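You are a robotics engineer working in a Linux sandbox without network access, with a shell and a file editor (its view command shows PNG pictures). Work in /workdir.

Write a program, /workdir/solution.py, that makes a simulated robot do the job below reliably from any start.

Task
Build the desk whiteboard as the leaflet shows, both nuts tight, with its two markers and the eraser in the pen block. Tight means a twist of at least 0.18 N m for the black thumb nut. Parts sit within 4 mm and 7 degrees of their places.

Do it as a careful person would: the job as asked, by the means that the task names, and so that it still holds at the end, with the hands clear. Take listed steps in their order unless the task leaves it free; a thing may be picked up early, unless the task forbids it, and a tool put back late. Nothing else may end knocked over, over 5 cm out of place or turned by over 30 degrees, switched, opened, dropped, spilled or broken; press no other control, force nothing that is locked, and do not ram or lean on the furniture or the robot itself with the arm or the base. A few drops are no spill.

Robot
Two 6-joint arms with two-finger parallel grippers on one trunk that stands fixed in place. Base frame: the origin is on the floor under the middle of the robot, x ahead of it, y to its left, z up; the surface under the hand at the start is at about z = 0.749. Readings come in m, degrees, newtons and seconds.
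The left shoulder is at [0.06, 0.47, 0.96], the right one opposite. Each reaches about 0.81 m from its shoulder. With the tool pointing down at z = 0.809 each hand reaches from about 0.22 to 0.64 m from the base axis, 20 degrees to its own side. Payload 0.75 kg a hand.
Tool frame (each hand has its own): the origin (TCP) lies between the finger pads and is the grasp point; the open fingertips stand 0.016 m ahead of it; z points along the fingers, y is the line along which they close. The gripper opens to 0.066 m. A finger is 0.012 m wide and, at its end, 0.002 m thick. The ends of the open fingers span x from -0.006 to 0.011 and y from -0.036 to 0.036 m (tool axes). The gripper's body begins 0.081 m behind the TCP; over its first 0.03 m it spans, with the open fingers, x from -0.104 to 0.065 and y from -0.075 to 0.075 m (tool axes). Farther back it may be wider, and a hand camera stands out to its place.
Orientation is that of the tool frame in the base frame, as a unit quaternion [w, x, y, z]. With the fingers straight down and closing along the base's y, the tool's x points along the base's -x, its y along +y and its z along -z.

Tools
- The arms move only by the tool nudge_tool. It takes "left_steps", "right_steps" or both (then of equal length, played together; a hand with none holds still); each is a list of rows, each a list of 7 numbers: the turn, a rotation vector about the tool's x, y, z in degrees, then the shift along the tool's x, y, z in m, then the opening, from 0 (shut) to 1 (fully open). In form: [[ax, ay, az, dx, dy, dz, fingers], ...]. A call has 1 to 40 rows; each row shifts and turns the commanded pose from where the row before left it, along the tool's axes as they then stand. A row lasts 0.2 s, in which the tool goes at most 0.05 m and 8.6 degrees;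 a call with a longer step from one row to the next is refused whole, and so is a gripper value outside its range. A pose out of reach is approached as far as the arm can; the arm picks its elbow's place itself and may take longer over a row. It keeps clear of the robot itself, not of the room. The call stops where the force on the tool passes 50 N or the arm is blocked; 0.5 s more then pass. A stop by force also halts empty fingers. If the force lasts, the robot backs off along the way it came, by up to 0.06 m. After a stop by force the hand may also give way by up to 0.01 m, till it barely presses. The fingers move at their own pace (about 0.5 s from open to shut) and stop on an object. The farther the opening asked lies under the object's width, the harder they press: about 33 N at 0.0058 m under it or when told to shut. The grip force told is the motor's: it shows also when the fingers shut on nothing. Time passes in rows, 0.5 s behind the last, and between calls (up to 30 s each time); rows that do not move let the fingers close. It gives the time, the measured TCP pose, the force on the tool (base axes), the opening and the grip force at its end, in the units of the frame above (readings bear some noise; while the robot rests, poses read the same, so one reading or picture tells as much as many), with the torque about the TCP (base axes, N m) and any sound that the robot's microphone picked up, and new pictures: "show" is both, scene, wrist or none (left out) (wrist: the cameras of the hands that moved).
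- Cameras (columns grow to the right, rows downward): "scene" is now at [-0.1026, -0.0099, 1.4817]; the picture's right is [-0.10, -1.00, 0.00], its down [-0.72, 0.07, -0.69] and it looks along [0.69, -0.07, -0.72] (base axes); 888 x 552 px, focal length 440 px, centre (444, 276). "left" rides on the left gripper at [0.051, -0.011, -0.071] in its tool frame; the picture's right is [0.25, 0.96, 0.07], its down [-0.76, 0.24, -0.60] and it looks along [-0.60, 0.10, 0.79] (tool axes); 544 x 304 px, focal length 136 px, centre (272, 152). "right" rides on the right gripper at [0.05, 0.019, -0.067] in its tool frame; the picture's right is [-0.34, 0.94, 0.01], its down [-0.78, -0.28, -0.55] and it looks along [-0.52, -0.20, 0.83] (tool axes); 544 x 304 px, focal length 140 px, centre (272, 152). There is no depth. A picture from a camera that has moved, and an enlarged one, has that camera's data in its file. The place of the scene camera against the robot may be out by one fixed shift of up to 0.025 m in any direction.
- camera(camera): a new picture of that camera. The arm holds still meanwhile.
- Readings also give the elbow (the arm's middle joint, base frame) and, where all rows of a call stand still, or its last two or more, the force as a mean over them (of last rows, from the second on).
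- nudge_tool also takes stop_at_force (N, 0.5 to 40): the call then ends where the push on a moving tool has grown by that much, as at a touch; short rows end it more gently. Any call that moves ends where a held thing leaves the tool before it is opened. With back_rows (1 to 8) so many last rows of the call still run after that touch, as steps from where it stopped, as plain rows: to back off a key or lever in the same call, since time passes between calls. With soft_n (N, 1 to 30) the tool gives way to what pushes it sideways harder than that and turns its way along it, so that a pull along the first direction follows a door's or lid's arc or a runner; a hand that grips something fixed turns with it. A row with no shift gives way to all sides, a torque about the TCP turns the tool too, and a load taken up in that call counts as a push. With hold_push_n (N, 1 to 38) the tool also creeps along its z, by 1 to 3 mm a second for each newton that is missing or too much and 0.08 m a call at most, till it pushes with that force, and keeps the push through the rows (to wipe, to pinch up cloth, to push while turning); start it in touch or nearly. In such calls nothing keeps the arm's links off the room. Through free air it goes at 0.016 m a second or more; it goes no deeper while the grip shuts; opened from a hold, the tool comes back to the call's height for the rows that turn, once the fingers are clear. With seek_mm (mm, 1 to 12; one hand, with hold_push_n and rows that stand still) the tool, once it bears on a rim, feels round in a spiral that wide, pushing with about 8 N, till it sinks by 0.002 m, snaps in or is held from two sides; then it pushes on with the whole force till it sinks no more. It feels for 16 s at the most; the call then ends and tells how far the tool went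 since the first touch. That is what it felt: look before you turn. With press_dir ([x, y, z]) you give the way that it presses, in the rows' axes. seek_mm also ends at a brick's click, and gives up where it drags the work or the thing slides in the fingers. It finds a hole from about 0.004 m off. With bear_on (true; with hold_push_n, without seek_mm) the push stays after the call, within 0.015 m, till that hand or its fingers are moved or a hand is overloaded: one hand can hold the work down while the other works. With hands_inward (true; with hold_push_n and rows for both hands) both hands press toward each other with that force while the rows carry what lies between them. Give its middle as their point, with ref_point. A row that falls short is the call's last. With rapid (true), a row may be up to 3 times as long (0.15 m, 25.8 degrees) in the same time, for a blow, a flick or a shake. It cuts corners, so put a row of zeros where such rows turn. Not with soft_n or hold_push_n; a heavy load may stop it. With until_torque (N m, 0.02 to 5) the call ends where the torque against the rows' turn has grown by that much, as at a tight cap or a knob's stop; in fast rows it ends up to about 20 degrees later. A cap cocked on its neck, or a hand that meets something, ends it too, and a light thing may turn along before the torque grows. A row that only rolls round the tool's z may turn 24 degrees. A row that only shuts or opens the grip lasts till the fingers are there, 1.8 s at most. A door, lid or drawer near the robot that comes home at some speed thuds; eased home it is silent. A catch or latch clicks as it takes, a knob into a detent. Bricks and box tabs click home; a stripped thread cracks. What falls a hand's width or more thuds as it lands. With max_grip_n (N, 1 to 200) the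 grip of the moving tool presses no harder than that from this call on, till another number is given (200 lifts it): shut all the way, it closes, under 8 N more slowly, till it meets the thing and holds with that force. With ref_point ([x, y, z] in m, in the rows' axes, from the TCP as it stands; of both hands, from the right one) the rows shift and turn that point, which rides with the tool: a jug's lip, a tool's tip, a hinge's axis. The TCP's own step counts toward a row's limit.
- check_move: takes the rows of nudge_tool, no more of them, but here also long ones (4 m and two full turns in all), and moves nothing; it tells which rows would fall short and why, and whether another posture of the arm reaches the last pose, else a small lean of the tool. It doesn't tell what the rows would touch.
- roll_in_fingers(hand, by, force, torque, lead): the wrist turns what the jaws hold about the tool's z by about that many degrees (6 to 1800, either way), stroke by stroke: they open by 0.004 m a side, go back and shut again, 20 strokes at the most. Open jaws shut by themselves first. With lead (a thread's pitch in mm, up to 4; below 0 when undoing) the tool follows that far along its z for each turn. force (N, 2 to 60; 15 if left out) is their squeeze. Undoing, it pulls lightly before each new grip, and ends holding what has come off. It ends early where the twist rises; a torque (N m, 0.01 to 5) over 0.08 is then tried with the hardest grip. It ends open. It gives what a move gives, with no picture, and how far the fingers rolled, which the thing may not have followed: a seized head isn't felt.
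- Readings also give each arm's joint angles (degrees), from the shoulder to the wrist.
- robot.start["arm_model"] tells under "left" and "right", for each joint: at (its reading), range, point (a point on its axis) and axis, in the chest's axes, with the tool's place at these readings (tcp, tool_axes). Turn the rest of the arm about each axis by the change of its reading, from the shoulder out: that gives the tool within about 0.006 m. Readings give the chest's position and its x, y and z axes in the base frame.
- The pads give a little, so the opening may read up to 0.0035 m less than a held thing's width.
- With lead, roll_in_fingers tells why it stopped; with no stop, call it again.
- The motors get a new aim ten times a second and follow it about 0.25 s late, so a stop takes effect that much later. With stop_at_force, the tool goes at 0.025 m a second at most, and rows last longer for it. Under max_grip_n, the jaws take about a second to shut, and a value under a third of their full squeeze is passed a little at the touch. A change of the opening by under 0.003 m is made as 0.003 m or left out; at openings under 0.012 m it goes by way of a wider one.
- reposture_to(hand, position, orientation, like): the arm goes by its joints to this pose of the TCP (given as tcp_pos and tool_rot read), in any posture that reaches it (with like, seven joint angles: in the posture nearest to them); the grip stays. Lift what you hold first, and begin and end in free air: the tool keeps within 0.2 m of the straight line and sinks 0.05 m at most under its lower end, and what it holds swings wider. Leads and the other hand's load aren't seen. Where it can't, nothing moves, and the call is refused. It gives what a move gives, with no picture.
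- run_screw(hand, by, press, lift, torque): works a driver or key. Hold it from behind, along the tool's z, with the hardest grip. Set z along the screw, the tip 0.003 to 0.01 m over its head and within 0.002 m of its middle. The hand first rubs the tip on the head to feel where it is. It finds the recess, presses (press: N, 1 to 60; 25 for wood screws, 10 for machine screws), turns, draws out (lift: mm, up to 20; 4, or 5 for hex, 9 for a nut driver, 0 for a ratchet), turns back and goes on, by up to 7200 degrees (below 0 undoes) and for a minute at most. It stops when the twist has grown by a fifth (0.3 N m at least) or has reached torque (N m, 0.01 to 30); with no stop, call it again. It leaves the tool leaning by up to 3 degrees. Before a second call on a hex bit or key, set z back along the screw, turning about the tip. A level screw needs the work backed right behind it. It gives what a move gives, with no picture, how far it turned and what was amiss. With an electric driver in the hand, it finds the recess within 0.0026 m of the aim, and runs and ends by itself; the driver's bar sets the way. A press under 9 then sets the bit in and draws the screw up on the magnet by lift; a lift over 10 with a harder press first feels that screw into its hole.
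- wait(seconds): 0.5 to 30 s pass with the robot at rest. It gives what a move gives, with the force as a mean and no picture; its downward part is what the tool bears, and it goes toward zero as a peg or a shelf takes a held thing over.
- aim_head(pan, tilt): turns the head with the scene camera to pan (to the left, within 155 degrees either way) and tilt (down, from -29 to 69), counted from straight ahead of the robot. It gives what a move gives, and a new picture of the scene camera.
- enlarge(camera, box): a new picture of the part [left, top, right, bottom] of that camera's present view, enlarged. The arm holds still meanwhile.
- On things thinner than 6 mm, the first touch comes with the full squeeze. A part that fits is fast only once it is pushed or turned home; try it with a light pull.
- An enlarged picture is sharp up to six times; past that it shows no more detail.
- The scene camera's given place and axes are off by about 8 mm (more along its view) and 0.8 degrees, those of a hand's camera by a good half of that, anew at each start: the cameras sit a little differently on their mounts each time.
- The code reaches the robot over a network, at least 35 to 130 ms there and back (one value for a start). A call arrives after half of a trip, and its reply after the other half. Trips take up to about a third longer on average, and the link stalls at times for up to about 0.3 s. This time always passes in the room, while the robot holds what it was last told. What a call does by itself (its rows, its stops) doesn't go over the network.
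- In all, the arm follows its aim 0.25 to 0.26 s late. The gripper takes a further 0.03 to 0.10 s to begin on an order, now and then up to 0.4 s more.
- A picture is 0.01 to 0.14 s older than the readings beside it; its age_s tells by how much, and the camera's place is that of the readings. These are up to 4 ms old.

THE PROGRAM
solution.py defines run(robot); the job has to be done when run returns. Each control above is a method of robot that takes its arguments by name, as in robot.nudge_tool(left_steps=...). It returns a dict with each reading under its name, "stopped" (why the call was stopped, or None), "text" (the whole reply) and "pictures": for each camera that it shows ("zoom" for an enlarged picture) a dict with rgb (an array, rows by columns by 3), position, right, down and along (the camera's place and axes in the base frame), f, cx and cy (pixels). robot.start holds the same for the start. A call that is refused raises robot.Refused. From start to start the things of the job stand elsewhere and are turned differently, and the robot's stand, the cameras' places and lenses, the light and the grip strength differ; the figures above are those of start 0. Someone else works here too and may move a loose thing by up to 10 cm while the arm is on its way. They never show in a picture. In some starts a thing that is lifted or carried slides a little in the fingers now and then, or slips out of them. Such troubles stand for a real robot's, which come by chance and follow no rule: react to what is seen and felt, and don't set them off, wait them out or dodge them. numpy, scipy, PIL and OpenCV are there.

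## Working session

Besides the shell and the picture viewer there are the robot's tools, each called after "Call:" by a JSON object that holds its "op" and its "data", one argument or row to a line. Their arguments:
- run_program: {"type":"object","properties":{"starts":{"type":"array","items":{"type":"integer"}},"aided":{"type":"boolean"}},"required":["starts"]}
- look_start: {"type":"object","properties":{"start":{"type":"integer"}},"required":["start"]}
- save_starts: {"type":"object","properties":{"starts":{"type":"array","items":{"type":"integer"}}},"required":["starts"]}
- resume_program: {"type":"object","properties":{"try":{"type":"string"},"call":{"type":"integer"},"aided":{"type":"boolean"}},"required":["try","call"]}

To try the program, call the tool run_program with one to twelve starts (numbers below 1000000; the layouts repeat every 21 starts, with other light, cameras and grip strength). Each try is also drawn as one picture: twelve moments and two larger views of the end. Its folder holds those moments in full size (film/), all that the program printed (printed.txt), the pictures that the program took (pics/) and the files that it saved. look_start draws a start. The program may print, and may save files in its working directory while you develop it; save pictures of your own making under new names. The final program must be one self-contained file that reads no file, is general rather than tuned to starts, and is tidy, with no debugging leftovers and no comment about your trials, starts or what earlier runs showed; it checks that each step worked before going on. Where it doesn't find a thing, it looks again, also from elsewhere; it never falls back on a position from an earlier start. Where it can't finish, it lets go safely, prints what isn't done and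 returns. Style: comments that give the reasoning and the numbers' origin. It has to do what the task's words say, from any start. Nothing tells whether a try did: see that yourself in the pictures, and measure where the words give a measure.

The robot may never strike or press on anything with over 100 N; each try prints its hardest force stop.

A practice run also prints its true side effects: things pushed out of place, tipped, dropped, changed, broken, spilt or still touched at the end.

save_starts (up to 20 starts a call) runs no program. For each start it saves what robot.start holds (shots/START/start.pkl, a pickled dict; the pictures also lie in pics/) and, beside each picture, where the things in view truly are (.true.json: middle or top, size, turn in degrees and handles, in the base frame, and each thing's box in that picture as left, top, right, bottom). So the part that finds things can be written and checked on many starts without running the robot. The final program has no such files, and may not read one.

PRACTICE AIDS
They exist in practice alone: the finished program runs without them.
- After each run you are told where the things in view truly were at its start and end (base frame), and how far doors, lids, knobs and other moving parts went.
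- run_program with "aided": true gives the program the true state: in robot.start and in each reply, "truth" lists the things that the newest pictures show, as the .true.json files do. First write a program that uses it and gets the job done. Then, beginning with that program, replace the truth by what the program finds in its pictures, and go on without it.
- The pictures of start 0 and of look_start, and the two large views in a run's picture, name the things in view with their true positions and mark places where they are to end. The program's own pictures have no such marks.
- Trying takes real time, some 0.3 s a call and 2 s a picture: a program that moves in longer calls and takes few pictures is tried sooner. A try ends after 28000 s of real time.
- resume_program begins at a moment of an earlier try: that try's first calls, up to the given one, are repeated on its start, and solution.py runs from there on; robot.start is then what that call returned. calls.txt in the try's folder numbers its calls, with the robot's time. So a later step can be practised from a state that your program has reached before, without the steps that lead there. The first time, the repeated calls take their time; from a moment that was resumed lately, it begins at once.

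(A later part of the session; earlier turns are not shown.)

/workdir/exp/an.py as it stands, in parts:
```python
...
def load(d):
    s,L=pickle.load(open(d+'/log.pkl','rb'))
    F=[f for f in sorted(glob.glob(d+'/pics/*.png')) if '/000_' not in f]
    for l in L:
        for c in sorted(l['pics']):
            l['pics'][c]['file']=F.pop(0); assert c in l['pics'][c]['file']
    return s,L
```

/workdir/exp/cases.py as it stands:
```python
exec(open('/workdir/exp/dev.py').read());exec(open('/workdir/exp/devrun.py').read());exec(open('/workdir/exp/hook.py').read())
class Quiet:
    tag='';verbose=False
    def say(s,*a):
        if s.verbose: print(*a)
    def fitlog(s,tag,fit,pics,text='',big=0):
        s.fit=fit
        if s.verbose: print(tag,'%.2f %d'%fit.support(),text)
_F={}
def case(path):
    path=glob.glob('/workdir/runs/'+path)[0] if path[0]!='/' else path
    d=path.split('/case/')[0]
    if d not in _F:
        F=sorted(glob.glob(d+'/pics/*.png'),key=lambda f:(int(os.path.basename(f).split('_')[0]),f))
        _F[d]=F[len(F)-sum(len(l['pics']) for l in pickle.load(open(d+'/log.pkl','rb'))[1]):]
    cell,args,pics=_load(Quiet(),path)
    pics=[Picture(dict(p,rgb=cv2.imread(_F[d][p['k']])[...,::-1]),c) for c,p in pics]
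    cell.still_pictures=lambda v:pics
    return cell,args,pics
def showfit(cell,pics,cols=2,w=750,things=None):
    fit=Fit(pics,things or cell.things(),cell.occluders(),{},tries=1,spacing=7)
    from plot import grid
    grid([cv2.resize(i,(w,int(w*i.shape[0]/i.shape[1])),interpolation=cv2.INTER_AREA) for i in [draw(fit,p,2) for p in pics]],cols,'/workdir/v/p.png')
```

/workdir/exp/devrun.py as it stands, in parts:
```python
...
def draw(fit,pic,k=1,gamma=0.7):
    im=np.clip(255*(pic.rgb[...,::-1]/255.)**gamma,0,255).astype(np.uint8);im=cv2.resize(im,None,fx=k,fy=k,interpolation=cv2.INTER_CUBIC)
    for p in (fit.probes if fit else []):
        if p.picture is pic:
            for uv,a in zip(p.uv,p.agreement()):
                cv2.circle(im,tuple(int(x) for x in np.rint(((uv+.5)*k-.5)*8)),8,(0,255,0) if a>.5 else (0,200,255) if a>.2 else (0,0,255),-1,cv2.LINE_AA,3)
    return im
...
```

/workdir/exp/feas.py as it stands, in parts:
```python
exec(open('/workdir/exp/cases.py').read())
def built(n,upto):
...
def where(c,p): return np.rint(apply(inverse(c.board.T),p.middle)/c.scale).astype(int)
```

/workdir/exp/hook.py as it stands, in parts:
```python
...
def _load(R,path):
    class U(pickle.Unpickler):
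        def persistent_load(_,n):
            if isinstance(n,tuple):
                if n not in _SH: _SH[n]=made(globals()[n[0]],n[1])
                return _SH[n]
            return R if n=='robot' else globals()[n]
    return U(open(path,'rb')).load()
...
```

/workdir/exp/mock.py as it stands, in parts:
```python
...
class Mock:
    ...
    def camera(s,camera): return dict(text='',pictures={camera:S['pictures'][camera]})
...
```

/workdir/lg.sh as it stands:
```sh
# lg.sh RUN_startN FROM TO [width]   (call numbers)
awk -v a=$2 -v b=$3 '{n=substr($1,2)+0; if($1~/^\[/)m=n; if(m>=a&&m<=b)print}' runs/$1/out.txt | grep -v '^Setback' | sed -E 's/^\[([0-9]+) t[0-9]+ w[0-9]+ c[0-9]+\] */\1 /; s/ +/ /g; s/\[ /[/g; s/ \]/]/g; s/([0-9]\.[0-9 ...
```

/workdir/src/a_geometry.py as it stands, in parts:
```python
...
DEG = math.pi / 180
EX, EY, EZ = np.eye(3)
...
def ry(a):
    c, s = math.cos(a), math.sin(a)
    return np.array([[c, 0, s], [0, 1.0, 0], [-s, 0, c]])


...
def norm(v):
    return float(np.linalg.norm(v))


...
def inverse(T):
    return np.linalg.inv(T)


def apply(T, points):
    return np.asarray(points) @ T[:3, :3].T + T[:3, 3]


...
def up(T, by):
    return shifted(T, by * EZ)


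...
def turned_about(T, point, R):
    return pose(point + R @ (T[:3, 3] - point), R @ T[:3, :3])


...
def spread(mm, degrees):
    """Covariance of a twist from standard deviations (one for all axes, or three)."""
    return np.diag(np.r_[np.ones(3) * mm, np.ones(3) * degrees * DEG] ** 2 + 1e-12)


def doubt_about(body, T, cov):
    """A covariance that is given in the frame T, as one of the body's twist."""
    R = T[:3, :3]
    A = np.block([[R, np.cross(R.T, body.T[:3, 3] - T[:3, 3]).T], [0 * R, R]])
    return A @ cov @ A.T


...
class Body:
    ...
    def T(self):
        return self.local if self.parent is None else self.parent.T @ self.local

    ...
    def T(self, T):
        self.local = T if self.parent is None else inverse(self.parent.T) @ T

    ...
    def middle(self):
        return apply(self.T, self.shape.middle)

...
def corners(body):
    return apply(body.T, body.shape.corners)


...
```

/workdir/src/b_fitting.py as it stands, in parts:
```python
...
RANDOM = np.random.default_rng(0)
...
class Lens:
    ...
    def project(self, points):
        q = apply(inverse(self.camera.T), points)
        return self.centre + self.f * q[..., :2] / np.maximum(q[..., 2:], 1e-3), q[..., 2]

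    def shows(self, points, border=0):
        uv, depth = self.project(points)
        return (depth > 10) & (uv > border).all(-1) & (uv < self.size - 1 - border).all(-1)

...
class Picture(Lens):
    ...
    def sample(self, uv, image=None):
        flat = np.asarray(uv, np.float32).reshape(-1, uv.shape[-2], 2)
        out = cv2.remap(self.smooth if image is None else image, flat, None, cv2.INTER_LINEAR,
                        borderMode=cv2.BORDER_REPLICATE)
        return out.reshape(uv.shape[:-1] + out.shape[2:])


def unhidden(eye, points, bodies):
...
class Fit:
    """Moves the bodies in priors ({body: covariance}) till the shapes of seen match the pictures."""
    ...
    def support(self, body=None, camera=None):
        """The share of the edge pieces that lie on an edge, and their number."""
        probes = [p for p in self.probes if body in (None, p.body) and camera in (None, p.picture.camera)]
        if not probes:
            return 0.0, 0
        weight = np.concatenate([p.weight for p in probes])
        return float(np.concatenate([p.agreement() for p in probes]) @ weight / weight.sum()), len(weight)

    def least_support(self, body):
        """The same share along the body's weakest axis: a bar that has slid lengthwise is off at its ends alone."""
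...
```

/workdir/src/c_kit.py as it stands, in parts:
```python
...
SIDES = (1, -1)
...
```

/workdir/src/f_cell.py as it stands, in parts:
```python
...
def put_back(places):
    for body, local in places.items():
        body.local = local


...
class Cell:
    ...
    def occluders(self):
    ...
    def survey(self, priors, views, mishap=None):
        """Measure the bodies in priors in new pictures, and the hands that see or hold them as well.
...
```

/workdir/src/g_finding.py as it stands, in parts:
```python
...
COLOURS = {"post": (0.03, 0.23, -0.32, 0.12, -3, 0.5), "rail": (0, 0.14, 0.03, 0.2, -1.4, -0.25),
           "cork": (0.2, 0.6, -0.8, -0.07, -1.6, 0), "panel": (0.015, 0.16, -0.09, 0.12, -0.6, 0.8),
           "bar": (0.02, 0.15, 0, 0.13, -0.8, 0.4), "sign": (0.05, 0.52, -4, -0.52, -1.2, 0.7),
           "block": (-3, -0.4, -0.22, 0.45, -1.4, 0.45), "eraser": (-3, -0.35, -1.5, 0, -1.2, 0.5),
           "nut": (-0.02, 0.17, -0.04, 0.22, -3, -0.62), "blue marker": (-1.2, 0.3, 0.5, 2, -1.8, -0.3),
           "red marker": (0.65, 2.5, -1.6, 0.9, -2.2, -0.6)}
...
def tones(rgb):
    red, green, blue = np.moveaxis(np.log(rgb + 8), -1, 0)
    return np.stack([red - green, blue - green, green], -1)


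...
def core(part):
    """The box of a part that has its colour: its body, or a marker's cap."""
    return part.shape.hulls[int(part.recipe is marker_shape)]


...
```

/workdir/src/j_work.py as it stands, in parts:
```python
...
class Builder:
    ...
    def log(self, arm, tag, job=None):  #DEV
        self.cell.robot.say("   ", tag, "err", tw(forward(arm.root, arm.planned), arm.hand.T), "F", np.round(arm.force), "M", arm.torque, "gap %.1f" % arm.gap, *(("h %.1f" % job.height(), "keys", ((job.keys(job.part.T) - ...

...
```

```bash
cd /workdir && cat > /tmp/c2.py <<'E'
exec(open('/workdir/exp/cases.py').read())
def colour_share(part,picture,others):
    hull=core(part);eye=picture.camera.T[:3,3]
    points=apply(part.T,hull[:3]+hull[3:]*RANDOM.uniform(-0.75,0.75,(300,3)))
    points=points[picture.shows(points)&unhidden(eye,points,[b for b in others if b is not part])]
    t=tones(picture.sample(picture.project(points)[0],cv2.blur(picture.smooth,(5,5))))-picture.camera.cast
    L=np.array(COLOURS[part.name]);ok=((t>L[::2])&(t<L[1::2])).all(1)
    d=np.abs(t-np.median(t,axis=0))[:,0]
    return ok.mean(),(d<0.04).mean(),np.median(t,axis=0)
for f in sorted(glob.glob('/workdir/runs/%s/case/*seated.pkl'%sys.argv[1])):
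    cell,(priors,_),pics=case(f);part=list(priors)[0]
    if priors[part][2,2]>5: continue
    others=cell.occluders();before={n:n.local for n in priors};T0=part.T;out=[]
    for dz in (0,-7,-12,-25,14):
        put_back(before);part.T=up(T0,dz)
        fit=Fit(pics,list(priors),others,priors,tries=10,spacing=7)
        a,b,t=colour_share(part,pics[0],others)
        if dz==0: z=part.middle[2];tt=t
        out.append('%2.0f %2.0f c%3.0f %3.0f'%(100*fit.support(part)[0],100*fit.least_support(part),100*a,100*b) if dz==0 or abs(part.middle[2]-z)>3 else '      -       ')
    print(f.split('start')[1][:3],'%-6s'%part.name[:6],' | '.join(out),tt)
E
export OMP_NUM_THREADS=1; (python3 /tmp/c2.py '029*' > /tmp/a.txt &  python3 /tmp/c2.py '026*' > /tmp/b.txt; wait); cat /tmp/a.txt; grep -v post /tmp/b.txt
```

```text
109 post   83 78 c  4 100 |       -        | 66 43 c  5 100 | 44 23 c  4 100 | 65 47 c  4 100 [ 0.01  0.01 -0.39]
109 post   84 75 c 85 100 |       -        | 71 43 c 85 100 | 48 22 c 83 100 | 56 43 c 84 100 [ 0.05 -0.03 -0.32]
109 rail   69 66 c100 100 | 67 56 c 56  82 | 67 53 c 59  84 | 38 39 c 70  98 | 60 56 c 41  77 [ 0.05  0.08 -0.6 ]
109 cork   97 50 c100 100 |       -        | 65 50 c100 100 | 53 50 c 50   0 | 27 27 c 79  72 [ 0.41 -0.35 -0.55]
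109 rail   71 67 c100 100 | 73 72 c 12  68 | 73 72 c 14  63 | 66 64 c  0 100 | 73 71 c 37  56 [ 0.05  0.09 -0.61]
109 panel  99 84 c100 100 |       -        | 52 50 c100 100 | 14 15 c100 100 | 25 20 c 98  97 [0.05 0.04 0.15]
109 bar    94 86 c 71  76 |       -        | 46  9 c 74  96 | 19 13 c100 100 | 39 28 c 73  83 [ 0.05  0.07 -0.16]
109 sign   96 87 c 85  77 | 89 79 c 77  67 | 89 79 c 68  58 | 39 10 c 36  55 | 32 27 c 32  62 [ 0.34 -1.19 -0.12]
109 nut    69 64 c100  94 | 40 37 c 90  97 | 41 32 c 40 100 | 21 18 c  0  58 | 33 25 c 67  73 [ 0.04  0.09 -1.16]
109 nut    65 63 c100  98 |       -        | 40 26 c100 100 | 45 24 c  0 100 | 33 34 c 63  64 [ 0.04  0.09 -1.16]
109 nut    68 63 c 99  97 | 33 28 c 72  92 | 36 37 c 39  96 | 12 18 c  0  59 | 29 23 c 61  75 [ 0.06  0.09 -1.16]
109 nut    66 64 c 98  93 |       -        | 34 34 c 88  88 | 20 26 c  0  58 | 30 27 c 63  66 [ 0.06  0.09 -1.16]
85/ rail   65 62 c100 100 | 88 42 c 54  88 | 88 42 c 59  91 | 66 50 c 70  99 | 68 67 c 29  65 [ 0.07  0.09 -0.72]Traceback (most recent call last):
  File "/tmp/c2.py", line 17, in <module>
    a,b,t=colour_share(part,pics[0],others)
          ~~~~~~~~~~~~^^^^^^^^^^^^^^^^^^^^^
  File "/tmp/c2.py", line 6, in colour_share
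    t=tones(picture.sample(picture.project(points)[0],cv2.blur(picture.smooth,(5,5))))-picture.camera.cast
            ~~~~~~~~~~~~~~^^^^^^^^^^^^^^^^^^^^^^^^^^^^^^^^^^^^^^^^^^^^^^^^^^^^^^^^^^^
  File "/workdir/src/b_fitting.py", line 58, in sample
    flat = np.asarray(uv, np.float32).reshape(-1, uv.shape[-2], 2)
ValueError: cannot reshape array of size 0 into shape (0,2)
Traceback (most recent call last):
  File "/tmp/c2.py", line 17, in <module>
    a,b,t=colour_share(part,pics[0],others)
          ~~~~~~~~~~~~^^^^^^^^^^^^^^^^^^^^^
  File "/tmp/c2.py", line 6, in colour_share
    t=tones(picture.sample(picture.project(points)[0],cv2.blur(picture.smooth,(5,5))))-picture.camera.cast
            ~~~~~~~~~~~~~~^^^^^^^^^^^^^^^^^^^^^^^^^^^^^^^^^^^^^^^^^^^^^^^^^^^^^^^^^^^
  File "/workdir/src/b_fitting.py", line 58, in sample
    flat = np.asarray(uv, np.float32).reshape(-1, uv.shape[-2], 2)
ValueError: cannot reshape array of size 0 into shape (0,2)
```

```bash
cd /workdir && sh lg.sh 029_start109 215 272 150 | grep -v 'mates\|arrive\|crept\|fit survey' | sed 's/F \[[^]]*\] //'; echo; sh lg.sh 029_start109 1075 1111 150 | grep -v 'mates\|arrive\|crept\|fit survey'| sed 's/F \[[^]]*\] //'
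```

```text
215 shut on 13.0 err [-1. 0.3 -0.3 -0.2 0.0 -0.3] gap 11.9
216 lifted err [1.2 -0.3 -0.1 -0.1 -0.1 -0.2] gap 11.9
219 usual 0.6 130 rare 0.6 129 merit 90.3 90.4 [-0.0 -0.0 -0.2 0.2 -0.0 -0.0]
219 slid [0.1 -0.5 -0.7 1.0 -0.5 0.0] least 0.55
219 build left 4.4 end [24. 0.2] [-37. 39. 44. -10. 86. 46.]
225 usual 0.6 279 rare 0.7 279 merit 191.6 201.2 [0.0 0.9 -0.0 -4.8 -0.1 1.2]
225 slid [0.7 0.4 0.9 -4.4 -1.1 1.5] least 0.62
226 near err [0.1 -0.2 -0.4 0.1 0.0 -0.0] gap 11.9 h 179.2 keys [0.1 -1.9 -11.5 0.1 -1.6 0.]
231 usual 0.6 283 rare 0.7 282 merit 202.1 206.5 [0.0 -0.7 0.4 4.1 0.0 -1.0]
231 slid [0.0 0.0 0.1 -0.0 -0.0 0.0] least 0.60
233 entry err [0.0 0.0 1.2 0.0 0.0 -0.0] gap 11.9 h 174.1 keys [0.1 -1.7 -11.7 0.0 -1.4 0.]
234 to 147 err [-0.4 0.4 -0.7 -0.1 0.1 0.0] gap 11.9 h 146.3 keys [-0.5 0.4 -0.3 -0.3 0.4 0.]
239 usual 0.6 270 rare 0.6 270 merit 203.1 204.7 [-0.1 0.1 0.1 -0.7 0.3 0.0]
239 slid [0.1 0.2 0.7 0.7 5.9 -0.1] least 0.63
239 inside? err [-0. 0.6 -0.6 0.1 0.1 0.0] gap 11.9 h 159.2 keys [1.7 0.2 0.0 2.0 1.4 -22.5]
240 wiggle err [-0.1 -0.0 -1.3 0.1 0.2 0.0] gap 11.9 h 145.8 keys [-0.3 0.0 0.0 -0.2 0.0 -0.5]
245 usual 0.6 266 rare 0.6 268 merit 194.1 197.9 [0.0 -0.8 0.3 4.3 0.1 -1.8]
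245 slid [0.0 0.1 0.2 -0.5 2.2 0.0] least 0.58
245 inside? err [-0.1 -0.0 -1.2 0.1 0.2 0.0] gap 11.9 h 150.6 keys [3.8 0.2 0.0 2.4 0.4 -9.2]
246 wiggle err [1.0 0.6 -0.3 0.0 0.1 -0.2] gap 11.9 h 146.7 keys [1.5 0.5 0.0 0.7 0.5 -0.2]
251 usual 0.6 275 rare 0.6 276 merit 193.7 199.7 [-0.1 -0.8 0.1 3.8 0.1 -1.6]
251 slid [-0.2 -0.1 0.3 3.6 0.2 -1.5] least 0.62
251 inside? err [1.0 0.6 -0.3 0.0 0.1 -0.2] gap 11.9 h 146.7 keys [3.0 0.3 0.1 2.2 0.3 -0.9]
252 to 127 err [2.1 2.8 -2.0 0.2 -0.1 -0.1] gap 11.9 h 125.3 keys [2.8 2.6 0.0 2.2 2.6 -0.7]
253 to 107 err [2.3 2.0 -0.9 0.1 -0.3 -0.1] gap 11.9 h 106.0 keys [3.0 1.7 0.0 2.4 1.7 -0.1]
254 to 87 err [1.8 2.5 -0.8 0.1 -0.3 -0.1] gap 11.9 h 86.2 keys [2.5 2.3 0.0 2.0 2.3 -0.2]
255 to 67 err [2.3 1.2 0.9 0.0 -0.1 -0.1] gap 12.6 h 67.9 keys [2.8 0.9 0.0 2.4 0.9 -0.2]
256 to 47 err [2.8 1.4 3.1 -0.0 -0.6 -0.2] gap 12.9 h 50.1 keys [3.8 1.0 -0.3 2.9 1.0 0.0]
257 to 27 err [2.4 0.7 1.4 -0.1 -0.5 0.] gap 13.3 h 28.6 keys [2.7 0.3 -0.6 2.7 0.3 0.0]
258 to 24 err [2.3 0.4 4.0 -0.2 -0.6 0.] gap 13.3 h 28.5 keys [2.7 0.0 -1.2 2.7 0.0 0.0]
260 wiggle err [1.4 0.7 -0.6 0.0 -0.2 -0.0] gap 13.3 h 23.4 keys [1.7 0.6 0.0 1.6 0.6 -0.1]
261 open err [1.0 0.9 -0.4 0.0 -0.1 -0.0] gap 22.4
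264 foot [-0.2 -0.0 -0.0] [0.0 -0.0 -0.] 0.7 513
272 seated [1.0 -0.1 -1.0 0.2 -1.3 0.0] h -0.9 sup 0 least 0.65
272 ===== cork

1075 at err [-0.2 -0.4 0.3 -0.2 0.1 0.1] gap 66.1
1076 shut on 55.2 err [0.5 0.7 0.3 0.2 -0.1 0.0] gap 54.6
1077 lifted err [1.6 1.3 0.4 0.3 -0.3 -0.2] gap 54.6
1080 usual 0.6 223 rare 0.6 224 merit 86.8 86.6 [0.0 0. -0.0 -0.0 0.0 -0.]
1080 slid [-0.1 -0.9 -0.1 1.2 -1.1 -0.3] least 0.56
1080 build right 3.6 end [0. 0.] [67. 57. 46. -44. 58. 77.]
1085 usual 0.6 161 rare 0.7 157 merit 211.6 209.5 [2.0 0.3 0.8 0.7 10.6 0.3]
1085 slid [1.8 -0.5 -1.4 -0.4 -2.3 -0.2] least 0.51
1086 near err [-1.2 -3.1 -4.0 -0.6 0.2 -0.0] gap 54.6 h 17.3 keys [-1.8 -3.2 -0.5 -1.8 -3.2 -0.]
1090 usual 0.6 170 rare 0.6 168 merit 199.2 200.9 [-0.9 0.0 0.8 0.7 0.7 0.4]
1090 slid [-0.5 0.2 1.0 -0.0 -0.9 -0.0] least 0.59
1092 entry err [-0.3 0.4 2.3 0.1 -0.0 0.2] gap 54.6 h 16.5 keys [-0.4 0.5 0. -0.1 0.5 -0.1]
1093 to 1 err [1.0 0.5 7.9 0.4 -0.5 0.0] gap 54.6 h 9.3 keys [1.4 0.6 0. 1.5 0.6 -0.3]
1094 wiggle err [1.7 1.3 7.5 0.4 -0.4 0.0] gap 54.6 h 8.9 keys [2.1 1.2 0. 2.2 1.2 -0.3]
1095 wiggle err [1.0 -0.0 0.8 -0.0 -0.1 0.0] gap 54.6 h 2.1 keys [1.0 -0.2 -0.0 1.1 -0.2 0.]
1099 usual 0.7 66 rare 0.7 65 merit 152.1 151.6 [-0.0 -0.0 0.0 0.2 0.2 0.2]
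1099 slid [-0.7 0.2 0.5 -0.1 0.4 0.0] least 0.64
1099 inside? err [1.0 -0.0 0.8 -0.0 -0.1 0.0] gap 54.6 h 1.8 keys [1.1 -0.2 0. 1.0 -0.2 -0.0]
1100 to 0 err [0.7 0.4 -0.2 0.2 -0.3 0.0] gap 54.6 h -0.2 keys [0.9 0.4 0. 0.9 0.4 -0.1]
1101 pressed err [0.6 0.3 2.2 0.1 -0.3 -0.0] gap 54.6 h -0.1 keys [0.8 0.3 0. 0.8 0.3 -0.1]
1102 open err [0.2 0.1 0.4 -0.0 -0.2 0.0] gap 63.3
1105 foot [0.4 1.0 -0.0] [0.6 1.3 -0.1] 0.8 323
1111 seated [-1.1 -0.5 0.6 0.0 -0.3 -0.0] h 0.6 sup 0 least 0.78
1111 ===== blue marker
```

```bash
cd /workdir && sed -n '/^class Shape/,/    def hides/p' src/a_geometry.py; cat > /tmp/c3.py <<'E'
exec(open('/workdir/exp/cases.py').read())
kind=sys.argv[1]
for f in sorted(glob.glob('/workdir/runs/02[569]*/case/*.pkl')):
    if not any(k in f for k in ('hover','take','seated')): continue
    if not os.path.exists(f.split('/case')[0]+'/log.pkl'): continue
    c,a,_=_load(Quiet(),f)
    if not a or not a[0] or list(a[0])[0].name!=kind: continue
    cell,(priors,mis),pics=case(f);part=list(priors)[0]
    out=[]
    for pic in pics:
        T=part.T
        fit=Fit([pic],[part],cell.occluders(),{part:doubt_about(part,part.T,spread(0.7,[.4,.02,.4]))},tries=8,spacing=5)
        for p in fit.probes:
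            loc=apply(inverse(part.T),p.points);long=np.abs(p.along@part.T[:3,1])>.99
            k=np.argmax(p.trust*np.exp(-.5*(p.offsets/3)**2),1);off=p.offsets[range(len(k)),k]*pic.project(p.points)[1]/pic.f
            rel=loc-part.shape.middle;rel[:,1]=0;lever=(rel*p.facing).sum(1)
            key=np.sign(rel[:,0])+2*np.sign(rel[:,2]);E=[(np.abs(lever[m]).mean(),np.median((off*np.sign(lever))[m])) for v in set(key) if (m:=long&(key==v)&(np.abs(loc[:,1])<100)).sum()>5]
            E.sort(reverse=True)
            if len(E)>=3: out.append('%s%.1f %.2f'%(pic.camera.name[0],pic.f/pic.project(p.points)[1].mean(),E[0][1]+E[1][1]))
        part.T=T
    print(f.split('start')[1].replace('/case/',' ')[:-4],'s%.3f'%cell.scale,' | '.join(out))
E
export OMP_NUM_THREADS=1; (python3 /tmp/c3.py cork > /tmp/a.txt &  python3 /tmp/c3.py rail > /tmp/b.txt; wait); cat /tmp/a.txt /tmp/b.txt
```

```text
class Shape:
    """A thing as the cameras see it (short edge pieces) and as it takes up room (boxes, rods)."""

    PIECE = 1.5

    def __init__(self, scale=1.0):
        self.scale = scale
        self.pieces, self.boxes, self.rods = [], [], []

    def _add(self, points, along, reach, radius=0.0, sides=(EZ * 0, EZ * 0)):
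        # A piece: middle, direction, half length, radius of its rounding, the two faces
        # that the rounding joins, its number of siblings and a lot for thinning them out.
        n = len(points)
        lot = (0.618 * np.arange(n) + 0.1) % 1
        s = self.scale
        self.pieces.append(np.column_stack([
            points * s, np.broadcast_to(along, (n, 3)), np.broadcast_to(reach, n) * s,
            np.full(n, radius * s), np.tile(np.r_[sides], (n, 1)), np.full(n, n), lot]))

    def edge(self, a, b, radius=0.0, sides=(EZ * 0, EZ * 0)):
        a, b = np.array(a, float), np.array(b, float)
        length = norm(b - a)
        n = max(1, int(length / self.PIECE - 0.5))
        t = (np.arange(n) + 1) / (n + 1)
        for r in ((radius, -radius) if radius else (0.0,)):
            self._add(a + t[:, None] * (b - a), (b - a) / length,
                      np.minimum(t, 1 - t) * length * 0.8, r, sides)

    def ring(self, x, y, z, radius):
        n = max(12, int(2 * math.pi * radius / self.PIECE))
        a = 2 * math.pi * np.arange(n) / n
        out = np.column_stack([np.cos(a), np.sin(a), 0 * a])
        self._add(radius * out + (x, y, z), np.cross(EZ, out), 0.2 * radius)

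    def outline(self, corners, z):
        for a, b in zip(corners, corners[1:] + corners[:1]):
            self.edge((*a, z), (*b, z))

    def opening(self, x, y, z, wide, long):
        self.outline([(x + i * wide / 2, y + j * long / 2) for i, j in ((-1, -1), (1, -1), (1, 1), (-1, 1))], z)

    def prism(self, corners, z0, z1):
        self.outline(corners, z0)
        self.outline(corners, z1)
        for c in corners:
            self.edge((*c, z0), (*c, z1))

    def solid(self, x, y, z0, z1, wide, long, radius=0.0):
        self.boxes.append(np.array([x, y, (z0 + z1) / 2, wide / 2, long / 2, (z1 - z0) / 2, radius]) * self.scale)

    def box(self, x, y, z0, z1, wide, long, radius=0.0):
        self.solid(x, y, z0, z1, wide, long, radius)
        middle = np.array([x, y, (z0 + z1) / 2])
        half = np.diag([wide / 2 - radius, long / 2 - radius, (z1 - z0) / 2 - radius])
        for k, i, j in itertools.product(range(3), (-1, 1), (-1, 1)):
            u, v = i * half[(k + 1) % 3], j * half[(k + 2) % 3]
            self.edge(middle + u + v - half[k], middle + u + v + half[k], radius, (unit(u), unit(v)))

    def rod(self, x, y, z0, z1, radius, rings=(0, 1)):
        self.rods.append(np.array([x, y, z0, z1, radius]) * self.scale)
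        self.edge((x, y, z0), (x, y, z1), radius)
        for k in rings:
            self.ring(x, y, (z0, z1)[k], radius)

    def done(self):
        self.pieces = np.vstack(self.pieces) if self.pieces else np.zeros((0, 16))
        self.boxes = np.array(self.boxes).reshape(-1, 7)
        self.rods = np.array(self.rods).reshape(-1, 5)
        x, y, z0, z1, r = self.rods.T
        # Every solid as a box (middle, half sizes), for the coarser questions of room.
        self.hulls = np.vstack([self.boxes[:, :6], np.column_stack([x, y, (z0 + z1) / 2, r, r, (z1 - z0) / 2])])
        self.low = (self.hulls[:, :3] - self.hulls[:, 3:]).min(0)
        self.high = (self.hulls[:, :3] + self.hulls[:, 3:]).max(0)
        self.middle = (self.low + self.high) / 2
        self.corners = np.array(list(itertools.product(*zip(self.low, self.high))))
        return self

    def hides(self, eye, points, margin):
73 0324_take s0.946 
73 0365_hover s0.946 l1.3 -0.09 | s3.0 0.92 | l4.0 0.01 | s3.1 0.84
73 0423_hover s0.946 s3.0 0.09 | s3.1 0.08
73 0470_hover s0.946 s3.0 0.10 | s3.1 0.10
73 0521_hover s0.946 s3.0 0.12 | s3.1 0.10
73 0570_hover s0.946 s3.0 0.10 | s3.1 0.10
73 0615_hover s0.946 s3.0 0.09 | s3.1 0.08
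73 0661_hover s0.946 s3.0 0.08 | s3.1 0.09
88 0351_take s0.926 
88 0388_hover s0.926 l2.9 0.05 | s3.5 -0.90 | l8.1 0.01 | s3.4 -1.00
88 0431_seated s0.926 
89 0374_take s0.990 
89 0419_hover s0.990 s2.8 -1.56 | s2.9 0.25
89 0453_seated s0.990 
109 0295_take s0.926 r1.1 -1.99 | r1.5 -2.08 | s2.4 -0.22
109 0328_hover s0.926 l2.2 0.02 | s3.5 -0.82 | l7.1 0.03 | s3.5 -0.83
109 0361_seated s0.926 
110 0365_take s0.989 
110 0424_hover s0.989 l1.3 0.05 | s2.7 0.06 | l4.0 -0.01 | s2.7 -0.39
110 0467_seated s0.989 
73 0232_take s0.946 l1.0 1.18 | l1.4 -0.70 | s2.3 -0.55
73 0269_hover s0.946 r1.6 -0.58 | s3.0 -0.75 | s3.0 -0.91
73 0304_seated s0.946 s2.6 -0.97
85 0237_take s0.941 l1.1 -1.04 | l1.6 -0.97 | s2.4 1.01
85 0277_hover s0.941 r1.6 -0.36 | s3.1 -0.82 | s3.1 -0.71
85 0325_seated s0.941 s2.7 -0.97 | s2.4 -0.97 | s2.4 -0.95
85 0346_take s0.941 l1.1 -0.31 | l1.5 -0.57 | s2.4 0.23
85 0387_hover s0.941 r1.6 -0.60 | s3.1 -0.90 | s3.1 -0.08
85 0434_seated s0.941 
88 0238_take s0.926 l1.2 -2.01 | l1.8 -0.06 | s2.5 -0.42
88 0251_hover s0.926 l2.3 -0.07 | s3.4 -0.59 | s3.4 -0.68
88 0286_seated s0.926 s2.7 -0.84 | s2.6 -0.84 | s2.6 -0.84
88 0449_take s0.926 l1.2 -1.56 | l1.7 -0.09 | s2.5 -0.50
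88 0462_hover s0.926 l2.3 -0.10 | s3.4 -0.70 | s3.4 -0.66
88 0488_seated s0.926 s2.7 0.59 | s2.7 0.59 | s2.7 0.60
89 0229_take s0.990 l0.9 -0.66 | l1.3 -0.89 | s2.2 -0.61
89 0271_hover s0.990 r1.8 -0.15 | s2.8 -0.79 | s2.8 -0.79
89 0357_seated s0.990 s2.4 -0.82 | s2.3 -0.82 | s2.3 -0.81
89 0471_take s0.990 l0.9 0.27 | l1.4 0.15 | s2.1 -0.43
89 0516_hover s0.990 r2.5 -0.06 | s2.8 -0.87 | s2.8 -0.90
89 0549_seated s0.990 s2.5 -0.96 | s2.3 -0.96 | s2.3 -0.90
109 0212_take s0.926 l0.9 -2.19 | l1.6 -2.08 | s2.5 -0.43
109 0225_hover s0.926 l1.8 -0.52 | s3.5 -0.71 | s3.5 -0.60
109 0272_seated s0.926 s2.7 -0.86 | s2.7 -0.86 | s2.7 -0.86
109 0379_take s0.926 l0.9 -1.77 | l1.5 -0.63 | s2.5 -0.39
109 0392_hover s0.926 l1.7 0.16 | s3.5 -0.56 | s3.5 -0.73
109 0427_seated s0.926 s2.7 0.78 | s2.7 0.76 | s2.7 0.79
110 0237_take s0.989 l1.0 -0.64 | l1.3 -0.82 | s2.1 -0.55
110 0273_hover s0.989 r1.8 -0.38 | s2.7 -0.83 | s2.7 -0.79
110 0346_seated s0.989 s2.3 -0.20 | s2.3 -0.63 | s2.2 -0.00
110 0485_take s0.989 l1.0 -0.02 | l1.4 -0.05 | s2.0 -0.46
110 0531_hover s0.989 r1.6 -0.21 | s2.7 -0.65 | s2.7 -0.75
110 0565_seated s0.989 s2.4 0.03 | s2.3 -0.51 | s2.3 -0.12
110 0569_seated s0.989 s2.4 -0.06 | s2.3 -0.22 | s2.3 -0.01
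```

```bash
cd /workdir && cat > /tmp/c4.py <<'E'
exec(open('/workdir/exp/cases.py').read())
for pat in sys.argv[1:]:
    cell,(priors,mishap),pics=case(pat)
    part=list(mishap)[0];arm=[a for a in cell.arms if a.load][0]
    others=cell.occluders();T=part.T
    y=part.local[:3,:3].T@EY
    print(pat,'closing dir in part',y,'gap %.1f'%arm.gap)
    for k,pic in enumerate(pics):
        out=[]
        for a in range(-7,8):
            part.T=T@turned_about(np.eye(4),part.shape.middle,ry(a*DEG))
            f=Fit([pic],[part],others,{part:doubt_about(part,part.T,spread(0.7,[.4,.001,.4]))},tries=8,spacing=7);out.append('%2.0f'%(100*f.support()[0]))
        print('  ',pic.camera.name[0],' '.join(out))
E
export OMP_NUM_THREADS=1; (python3 /tmp/c4.py '029_start110/case/0387*' '029_start110/case/0397*' '029_start110/case/0424*' '029_start110/case/0445*' > /tmp/a.txt &  python3 /tmp/c4.py '029_start109/case/0328*' '026_start88/case/0388*' '026_start89/case/0419*' '025_start73/case/0365*' > /tmp/b.txt; wait); cat /tmp/a.txt /tmp/b.txt
```

```text
029_start110/case/0387* closing dir in part [1.   0.   0.04] gap 4.8
   l 85 86 86 89 91 89 91 93 92 90 88 86 85 82 78
   r 47 51 64 77 66 75 76 62 49 50 52 52 50 63 56
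   s 67 71 73 74 75 72 82 92 85 69 63 64 65 66 69
029_start110/case/0397* closing dir in part [-0. -0. -1.] gap 33.3
   l 83 85 87 89 87 88 88 87 85 81 81 80 81 82 81
   s 71 75 77 78 80 81 86 94 89 75 71 71 72 70 67
029_start110/case/0424* closing dir in part [-0.  0.  1.] gap 33.3
   l 90 92 93 95 96 96 96 93 90 84 81 81 84 81 79
   s 74 80 74 63 65 44 41 41 40 40 58 67 66 50 41
   l 65 72 78 76 91 90 84 79 74 64 61 62 71 75 75
   s 85 92 74 79 63 78 75 48 45 42 54 63 65 60 51
029_start110/case/0445* closing dir in part [0.09 0.   1.  ] gap 33.3
   l 82 83 86 87 93 94 94 95 95 94 93 93 91 89 83
   s 68 61 64 65 68 73 86 94 89 75 67 69 67 64 62
   l 65 70 67 67 69 70 66 71 74 77 88 75 81 80 63
   s 66 67 68 66 66 77 89 91 82 69 64 62 55 55 52
029_start109/case/0328* closing dir in part [ 1.   -0.   -0.01] gap 4.6
   l 64 68 76 77 72 70 82 89 84 75 81 83 79 75 75
   s 55 57 60 78 92 86 72 71 69 64 58 52 47 53 67
   l 72 66 86 75 77 78 76 90 82 74 76 74 76 73 65
   s 65 65 68 77 95 88 68 73 80 73 68 70 69 68 77
026_start88/case/0388* closing dir in part [ 1.    0.01 -0.01] gap 4.4
   l 68 74 75 76 72 72 78 88 81 82 82 67 57 52 65
   s 56 58 69 85 90 81 75 72 67 63 57 51 46 46 64
   l 75 66 90 77 84 84 78 94 81 78 79 80 78 77 81
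   s 64 64 67 86 93 79 69 67 75 65 59 53 49 46 49
026_start89/case/0419* closing dir in part [-0.01  0.02  1.  ] gap 33.6
   l 87 89 90 92 93 94 95 95 95 91 90 91 89 87 85
   s 72 88 92 83 74 73 72 68 62 58 54 59 65 63 57
   l 68 73 76 75 74 89 93 82 73 71 79 78 76 64 63
   s 71 90 97 86 73 73 72 69 65 61 56 60 71 73 64
025_start73/case/0365* closing dir in part [0. 0. 1.] gap 32.0
   l 87 89 91 92 95 96 97 97 96 95 93 89 85 82 78
   s 93 95 83 77 76 74 70 64 60 56 56 61 57 51 50
   l 61 60 69 66 75 74 74 73 69 69 64 58 66 69 72
   s 95 95 79 73 73 69 65 61 57 53 67 73 69 57 54
```

```bash
cd /workdir && cat > /tmp/c3.py <<'E'
exec(open('/workdir/exp/cases.py').read())
import collections
res=collections.defaultdict(list)
for f in sorted(glob.glob('/workdir/runs/%s/case/*.pkl'%sys.argv[1])):
    if not any(k in f for k in ('hover','take','seated')): continue
    cell,(priors,mis),pics=case(f);part=list(priors)[0]
    ax=int((part.shape.high-part.shape.low).argmax());ax=2 if part.name=='nut' else ax
    for pic in pics:
        T=part.T;ppm=pic.f/pic.project(part.middle)[1]
        if ppm<1.9: continue
        fit=Fit([pic],[part],cell.occluders(),{part:doubt_about(part,part.T,spread(0.7,np.where(np.arange(3)==ax,.01,.4)))},tries=8,spacing=5)
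        for p in fit.probes:
            loc=apply(inverse(part.T),p.points);long=np.abs(p.along@part.T[:3,ax])>.99
            # strongest edge within 5 px
            steps=np.arange(-6,6.1,.25);taps=np.linspace(-1,1,7)[:,None,None]*(p.half[:,None]*p.tangent)
            prof=pic.sample((p.uv+taps)[:,:,None]+steps[:,None]*p.normal[:,None]).mean(0)
            sl=np.linalg.norm(prof[:,8:]-prof[:,:-8],axis=2);off=steps[4:-4][sl.argmax(1)]*pic.project(p.points)[1]/pic.f
            h=core(part);rel=loc-h[:3];ok=long&(np.abs(rel[:,ax])<.9*h[3+ax]);rel[:,ax]=0;lever=(rel*p.facing).sum(1)
            if ok.sum()<10: continue
            side=np.sign(lever)*np.sign(p.facing@p.facing[ok][0]);o=off*np.sign(lever)
            E=[np.median(o[m]) for s in SIDES if (m:=ok&(side==s)&(np.abs(lever)>np.abs(lever[ok]).max()-.4)).sum()>3]
            if len(E)==2: res[part.name,f.split('_')[-1][:-4],pic.camera is cell.eye].append(round(sum(E),1))
        part.T=T
pickle.dump(res,open('/tmp/res%s.pkl'%sys.argv[2],'wb'))
E
export OMP_NUM_THREADS=1; (python3 /tmp/c3.py '029*' 1 &  python3 /tmp/c3.py '026*' 2; wait); python3 - <<'E'
import pickle
a,b=(pickle.load(open('/tmp/res%d.pkl'%k,'rb')) for k in (1,2))
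for k in sorted({*a,*b}): print(*k,' '.join('%.1f'%x for x in sorted(a[k]+b[k])))
E
```

```text
bar hover True -0.1 0.0 -0.0 0.0 0.0 0.0 0.0 0.0 0.1 0.1 0.1 0.1 0.1 0.1 0.1 0.1 0.1 0.1
bar seated True 0.0 0.0 0.0 0.0 0.0 0.0
bar take True -0.0 0.1 0.1
block hover True 0.1 0.2
block seated True 0.1
block take True 0.1
blue marker seated True 0.2 0.2
blue marker take True -0.0
cork hover True -1.6 -1.6 -1.0 -1.0 -0.8 -0.8 2.6 2.6
cork take True -0.4
nut seated True -0.1 -0.1 0.2 0.2 0.2 0.2 0.2 0.3 0.3 0.3 0.4 0.4 0.4 0.4 0.5 0.5 0.5 0.5 0.5 0.5 0.5 0.6 0.6 0.6 0.6 0.6 0.6
nut take False 0.3
nut take True 0.5
panel hover True -1.7
post hover False 0.2
rail hover True -1.0 -0.9 -0.9 -0.9 -0.8 -0.8 -0.8 -0.8 -0.8 -0.8 -0.8 -0.8 -0.7 -0.7 -0.7 -0.7 -0.7 -0.7 -0.6 -0.6
rail seated True -1.0 -1.0 -1.0 -0.9 -0.9 -0.9 -0.9 -0.9 -0.8 -0.8 -0.8 -0.8 -0.8 -0.8 -0.8 -0.6 0.1 0.6 0.6 0.6 0.6 0.6 0.7 0.8 0.8 0.8 1.0 1.1 1.1 1.2
rail take True 0.2 1.0 1.0 1.3 1.4 1.4 1.7 1.7 1.8 2.1
red marker seated True 0.2 0.2
red marker take False 0.0
red marker take True 0.0
```

```bash
cd /workdir && cat > /tmp/c5.py <<'E'
exec(open('/workdir/exp/cases.py').read())
ims=[]
for pat,ks in (('029_start109/case/0328*',(1,2)),('029_start109/case/04[89]*hover*',(1,2))):
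    cell,(priors,mishap),pics=case(pat);part=list(mishap)[0]
    cell.survey(priors,None)
    f=Fit(pics,[part],cell.occluders(),{},tries=1,spacing=12)
    for k in ks:
        pic=pics[k];c=corners(part);c=c[pic.shows(c,10)];uv=pic.project(c[c[:,2].argmin()])[0]
        im=draw(f,pic,4,.8);x,y=np.clip((uv*4-(350,420)).astype(int),0,pic.size*4-(700,520));ims.append(im[y:y+520,x:x+700])
cv2.imwrite('/workdir/v/p.png',np.vstack([np.hstack(ims[:2]),np.hstack(ims[2:])]))
E
OMP_NUM_THREADS=1 python3 /tmp/c5.py; python3 - <<'E'
import json,glob
for f in sorted(glob.glob('/workdir/shots/20[0-5]/**/*scene*.true.json',recursive=True)):
    T=json.load(open(f));T=T if isinstance(T,list) else T['things']
    print([(t['name'][:5],t['size']) for t in T if t['name'][:4] in('cork','fram','whit')])
E
```

```text
[('cork ', [0.23, 0.006, 0.035]), ('white', [0.23, 0.006, 0.104]), ('frami', [0.751, 0.316, 0.037])]
[('cork ', [0.22, 0.006, 0.033]), ('white', [0.22, 0.006, 0.099]), ('frami', [0.719, 0.303, 0.035])]
[('cork ', [0.23, 0.006, 0.035]), ('white', [0.23, 0.006, 0.104]), ('frami', [0.752, 0.317, 0.037]), ('white', [0.42, 0.193, 0.265])]
[('cork ', [0.222, 0.006, 0.033]), ('white', [0.222, 0.006, 0.1]), ('frami', [0.725, 0.305, 0.035])]
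[('cork ', [0.221, 0.006, 0.033]), ('white', [0.221, 0.006, 0.1]), ('frami', [0.724, 0.305, 0.035])]
[('cork ', [0.22, 0.006, 0.033]), ('white', [0.22, 0.006, 0.099]), ('frami', [0.719, 0.303, 0.035]), ('white', [0.42, 0.193, 0.265])]
```

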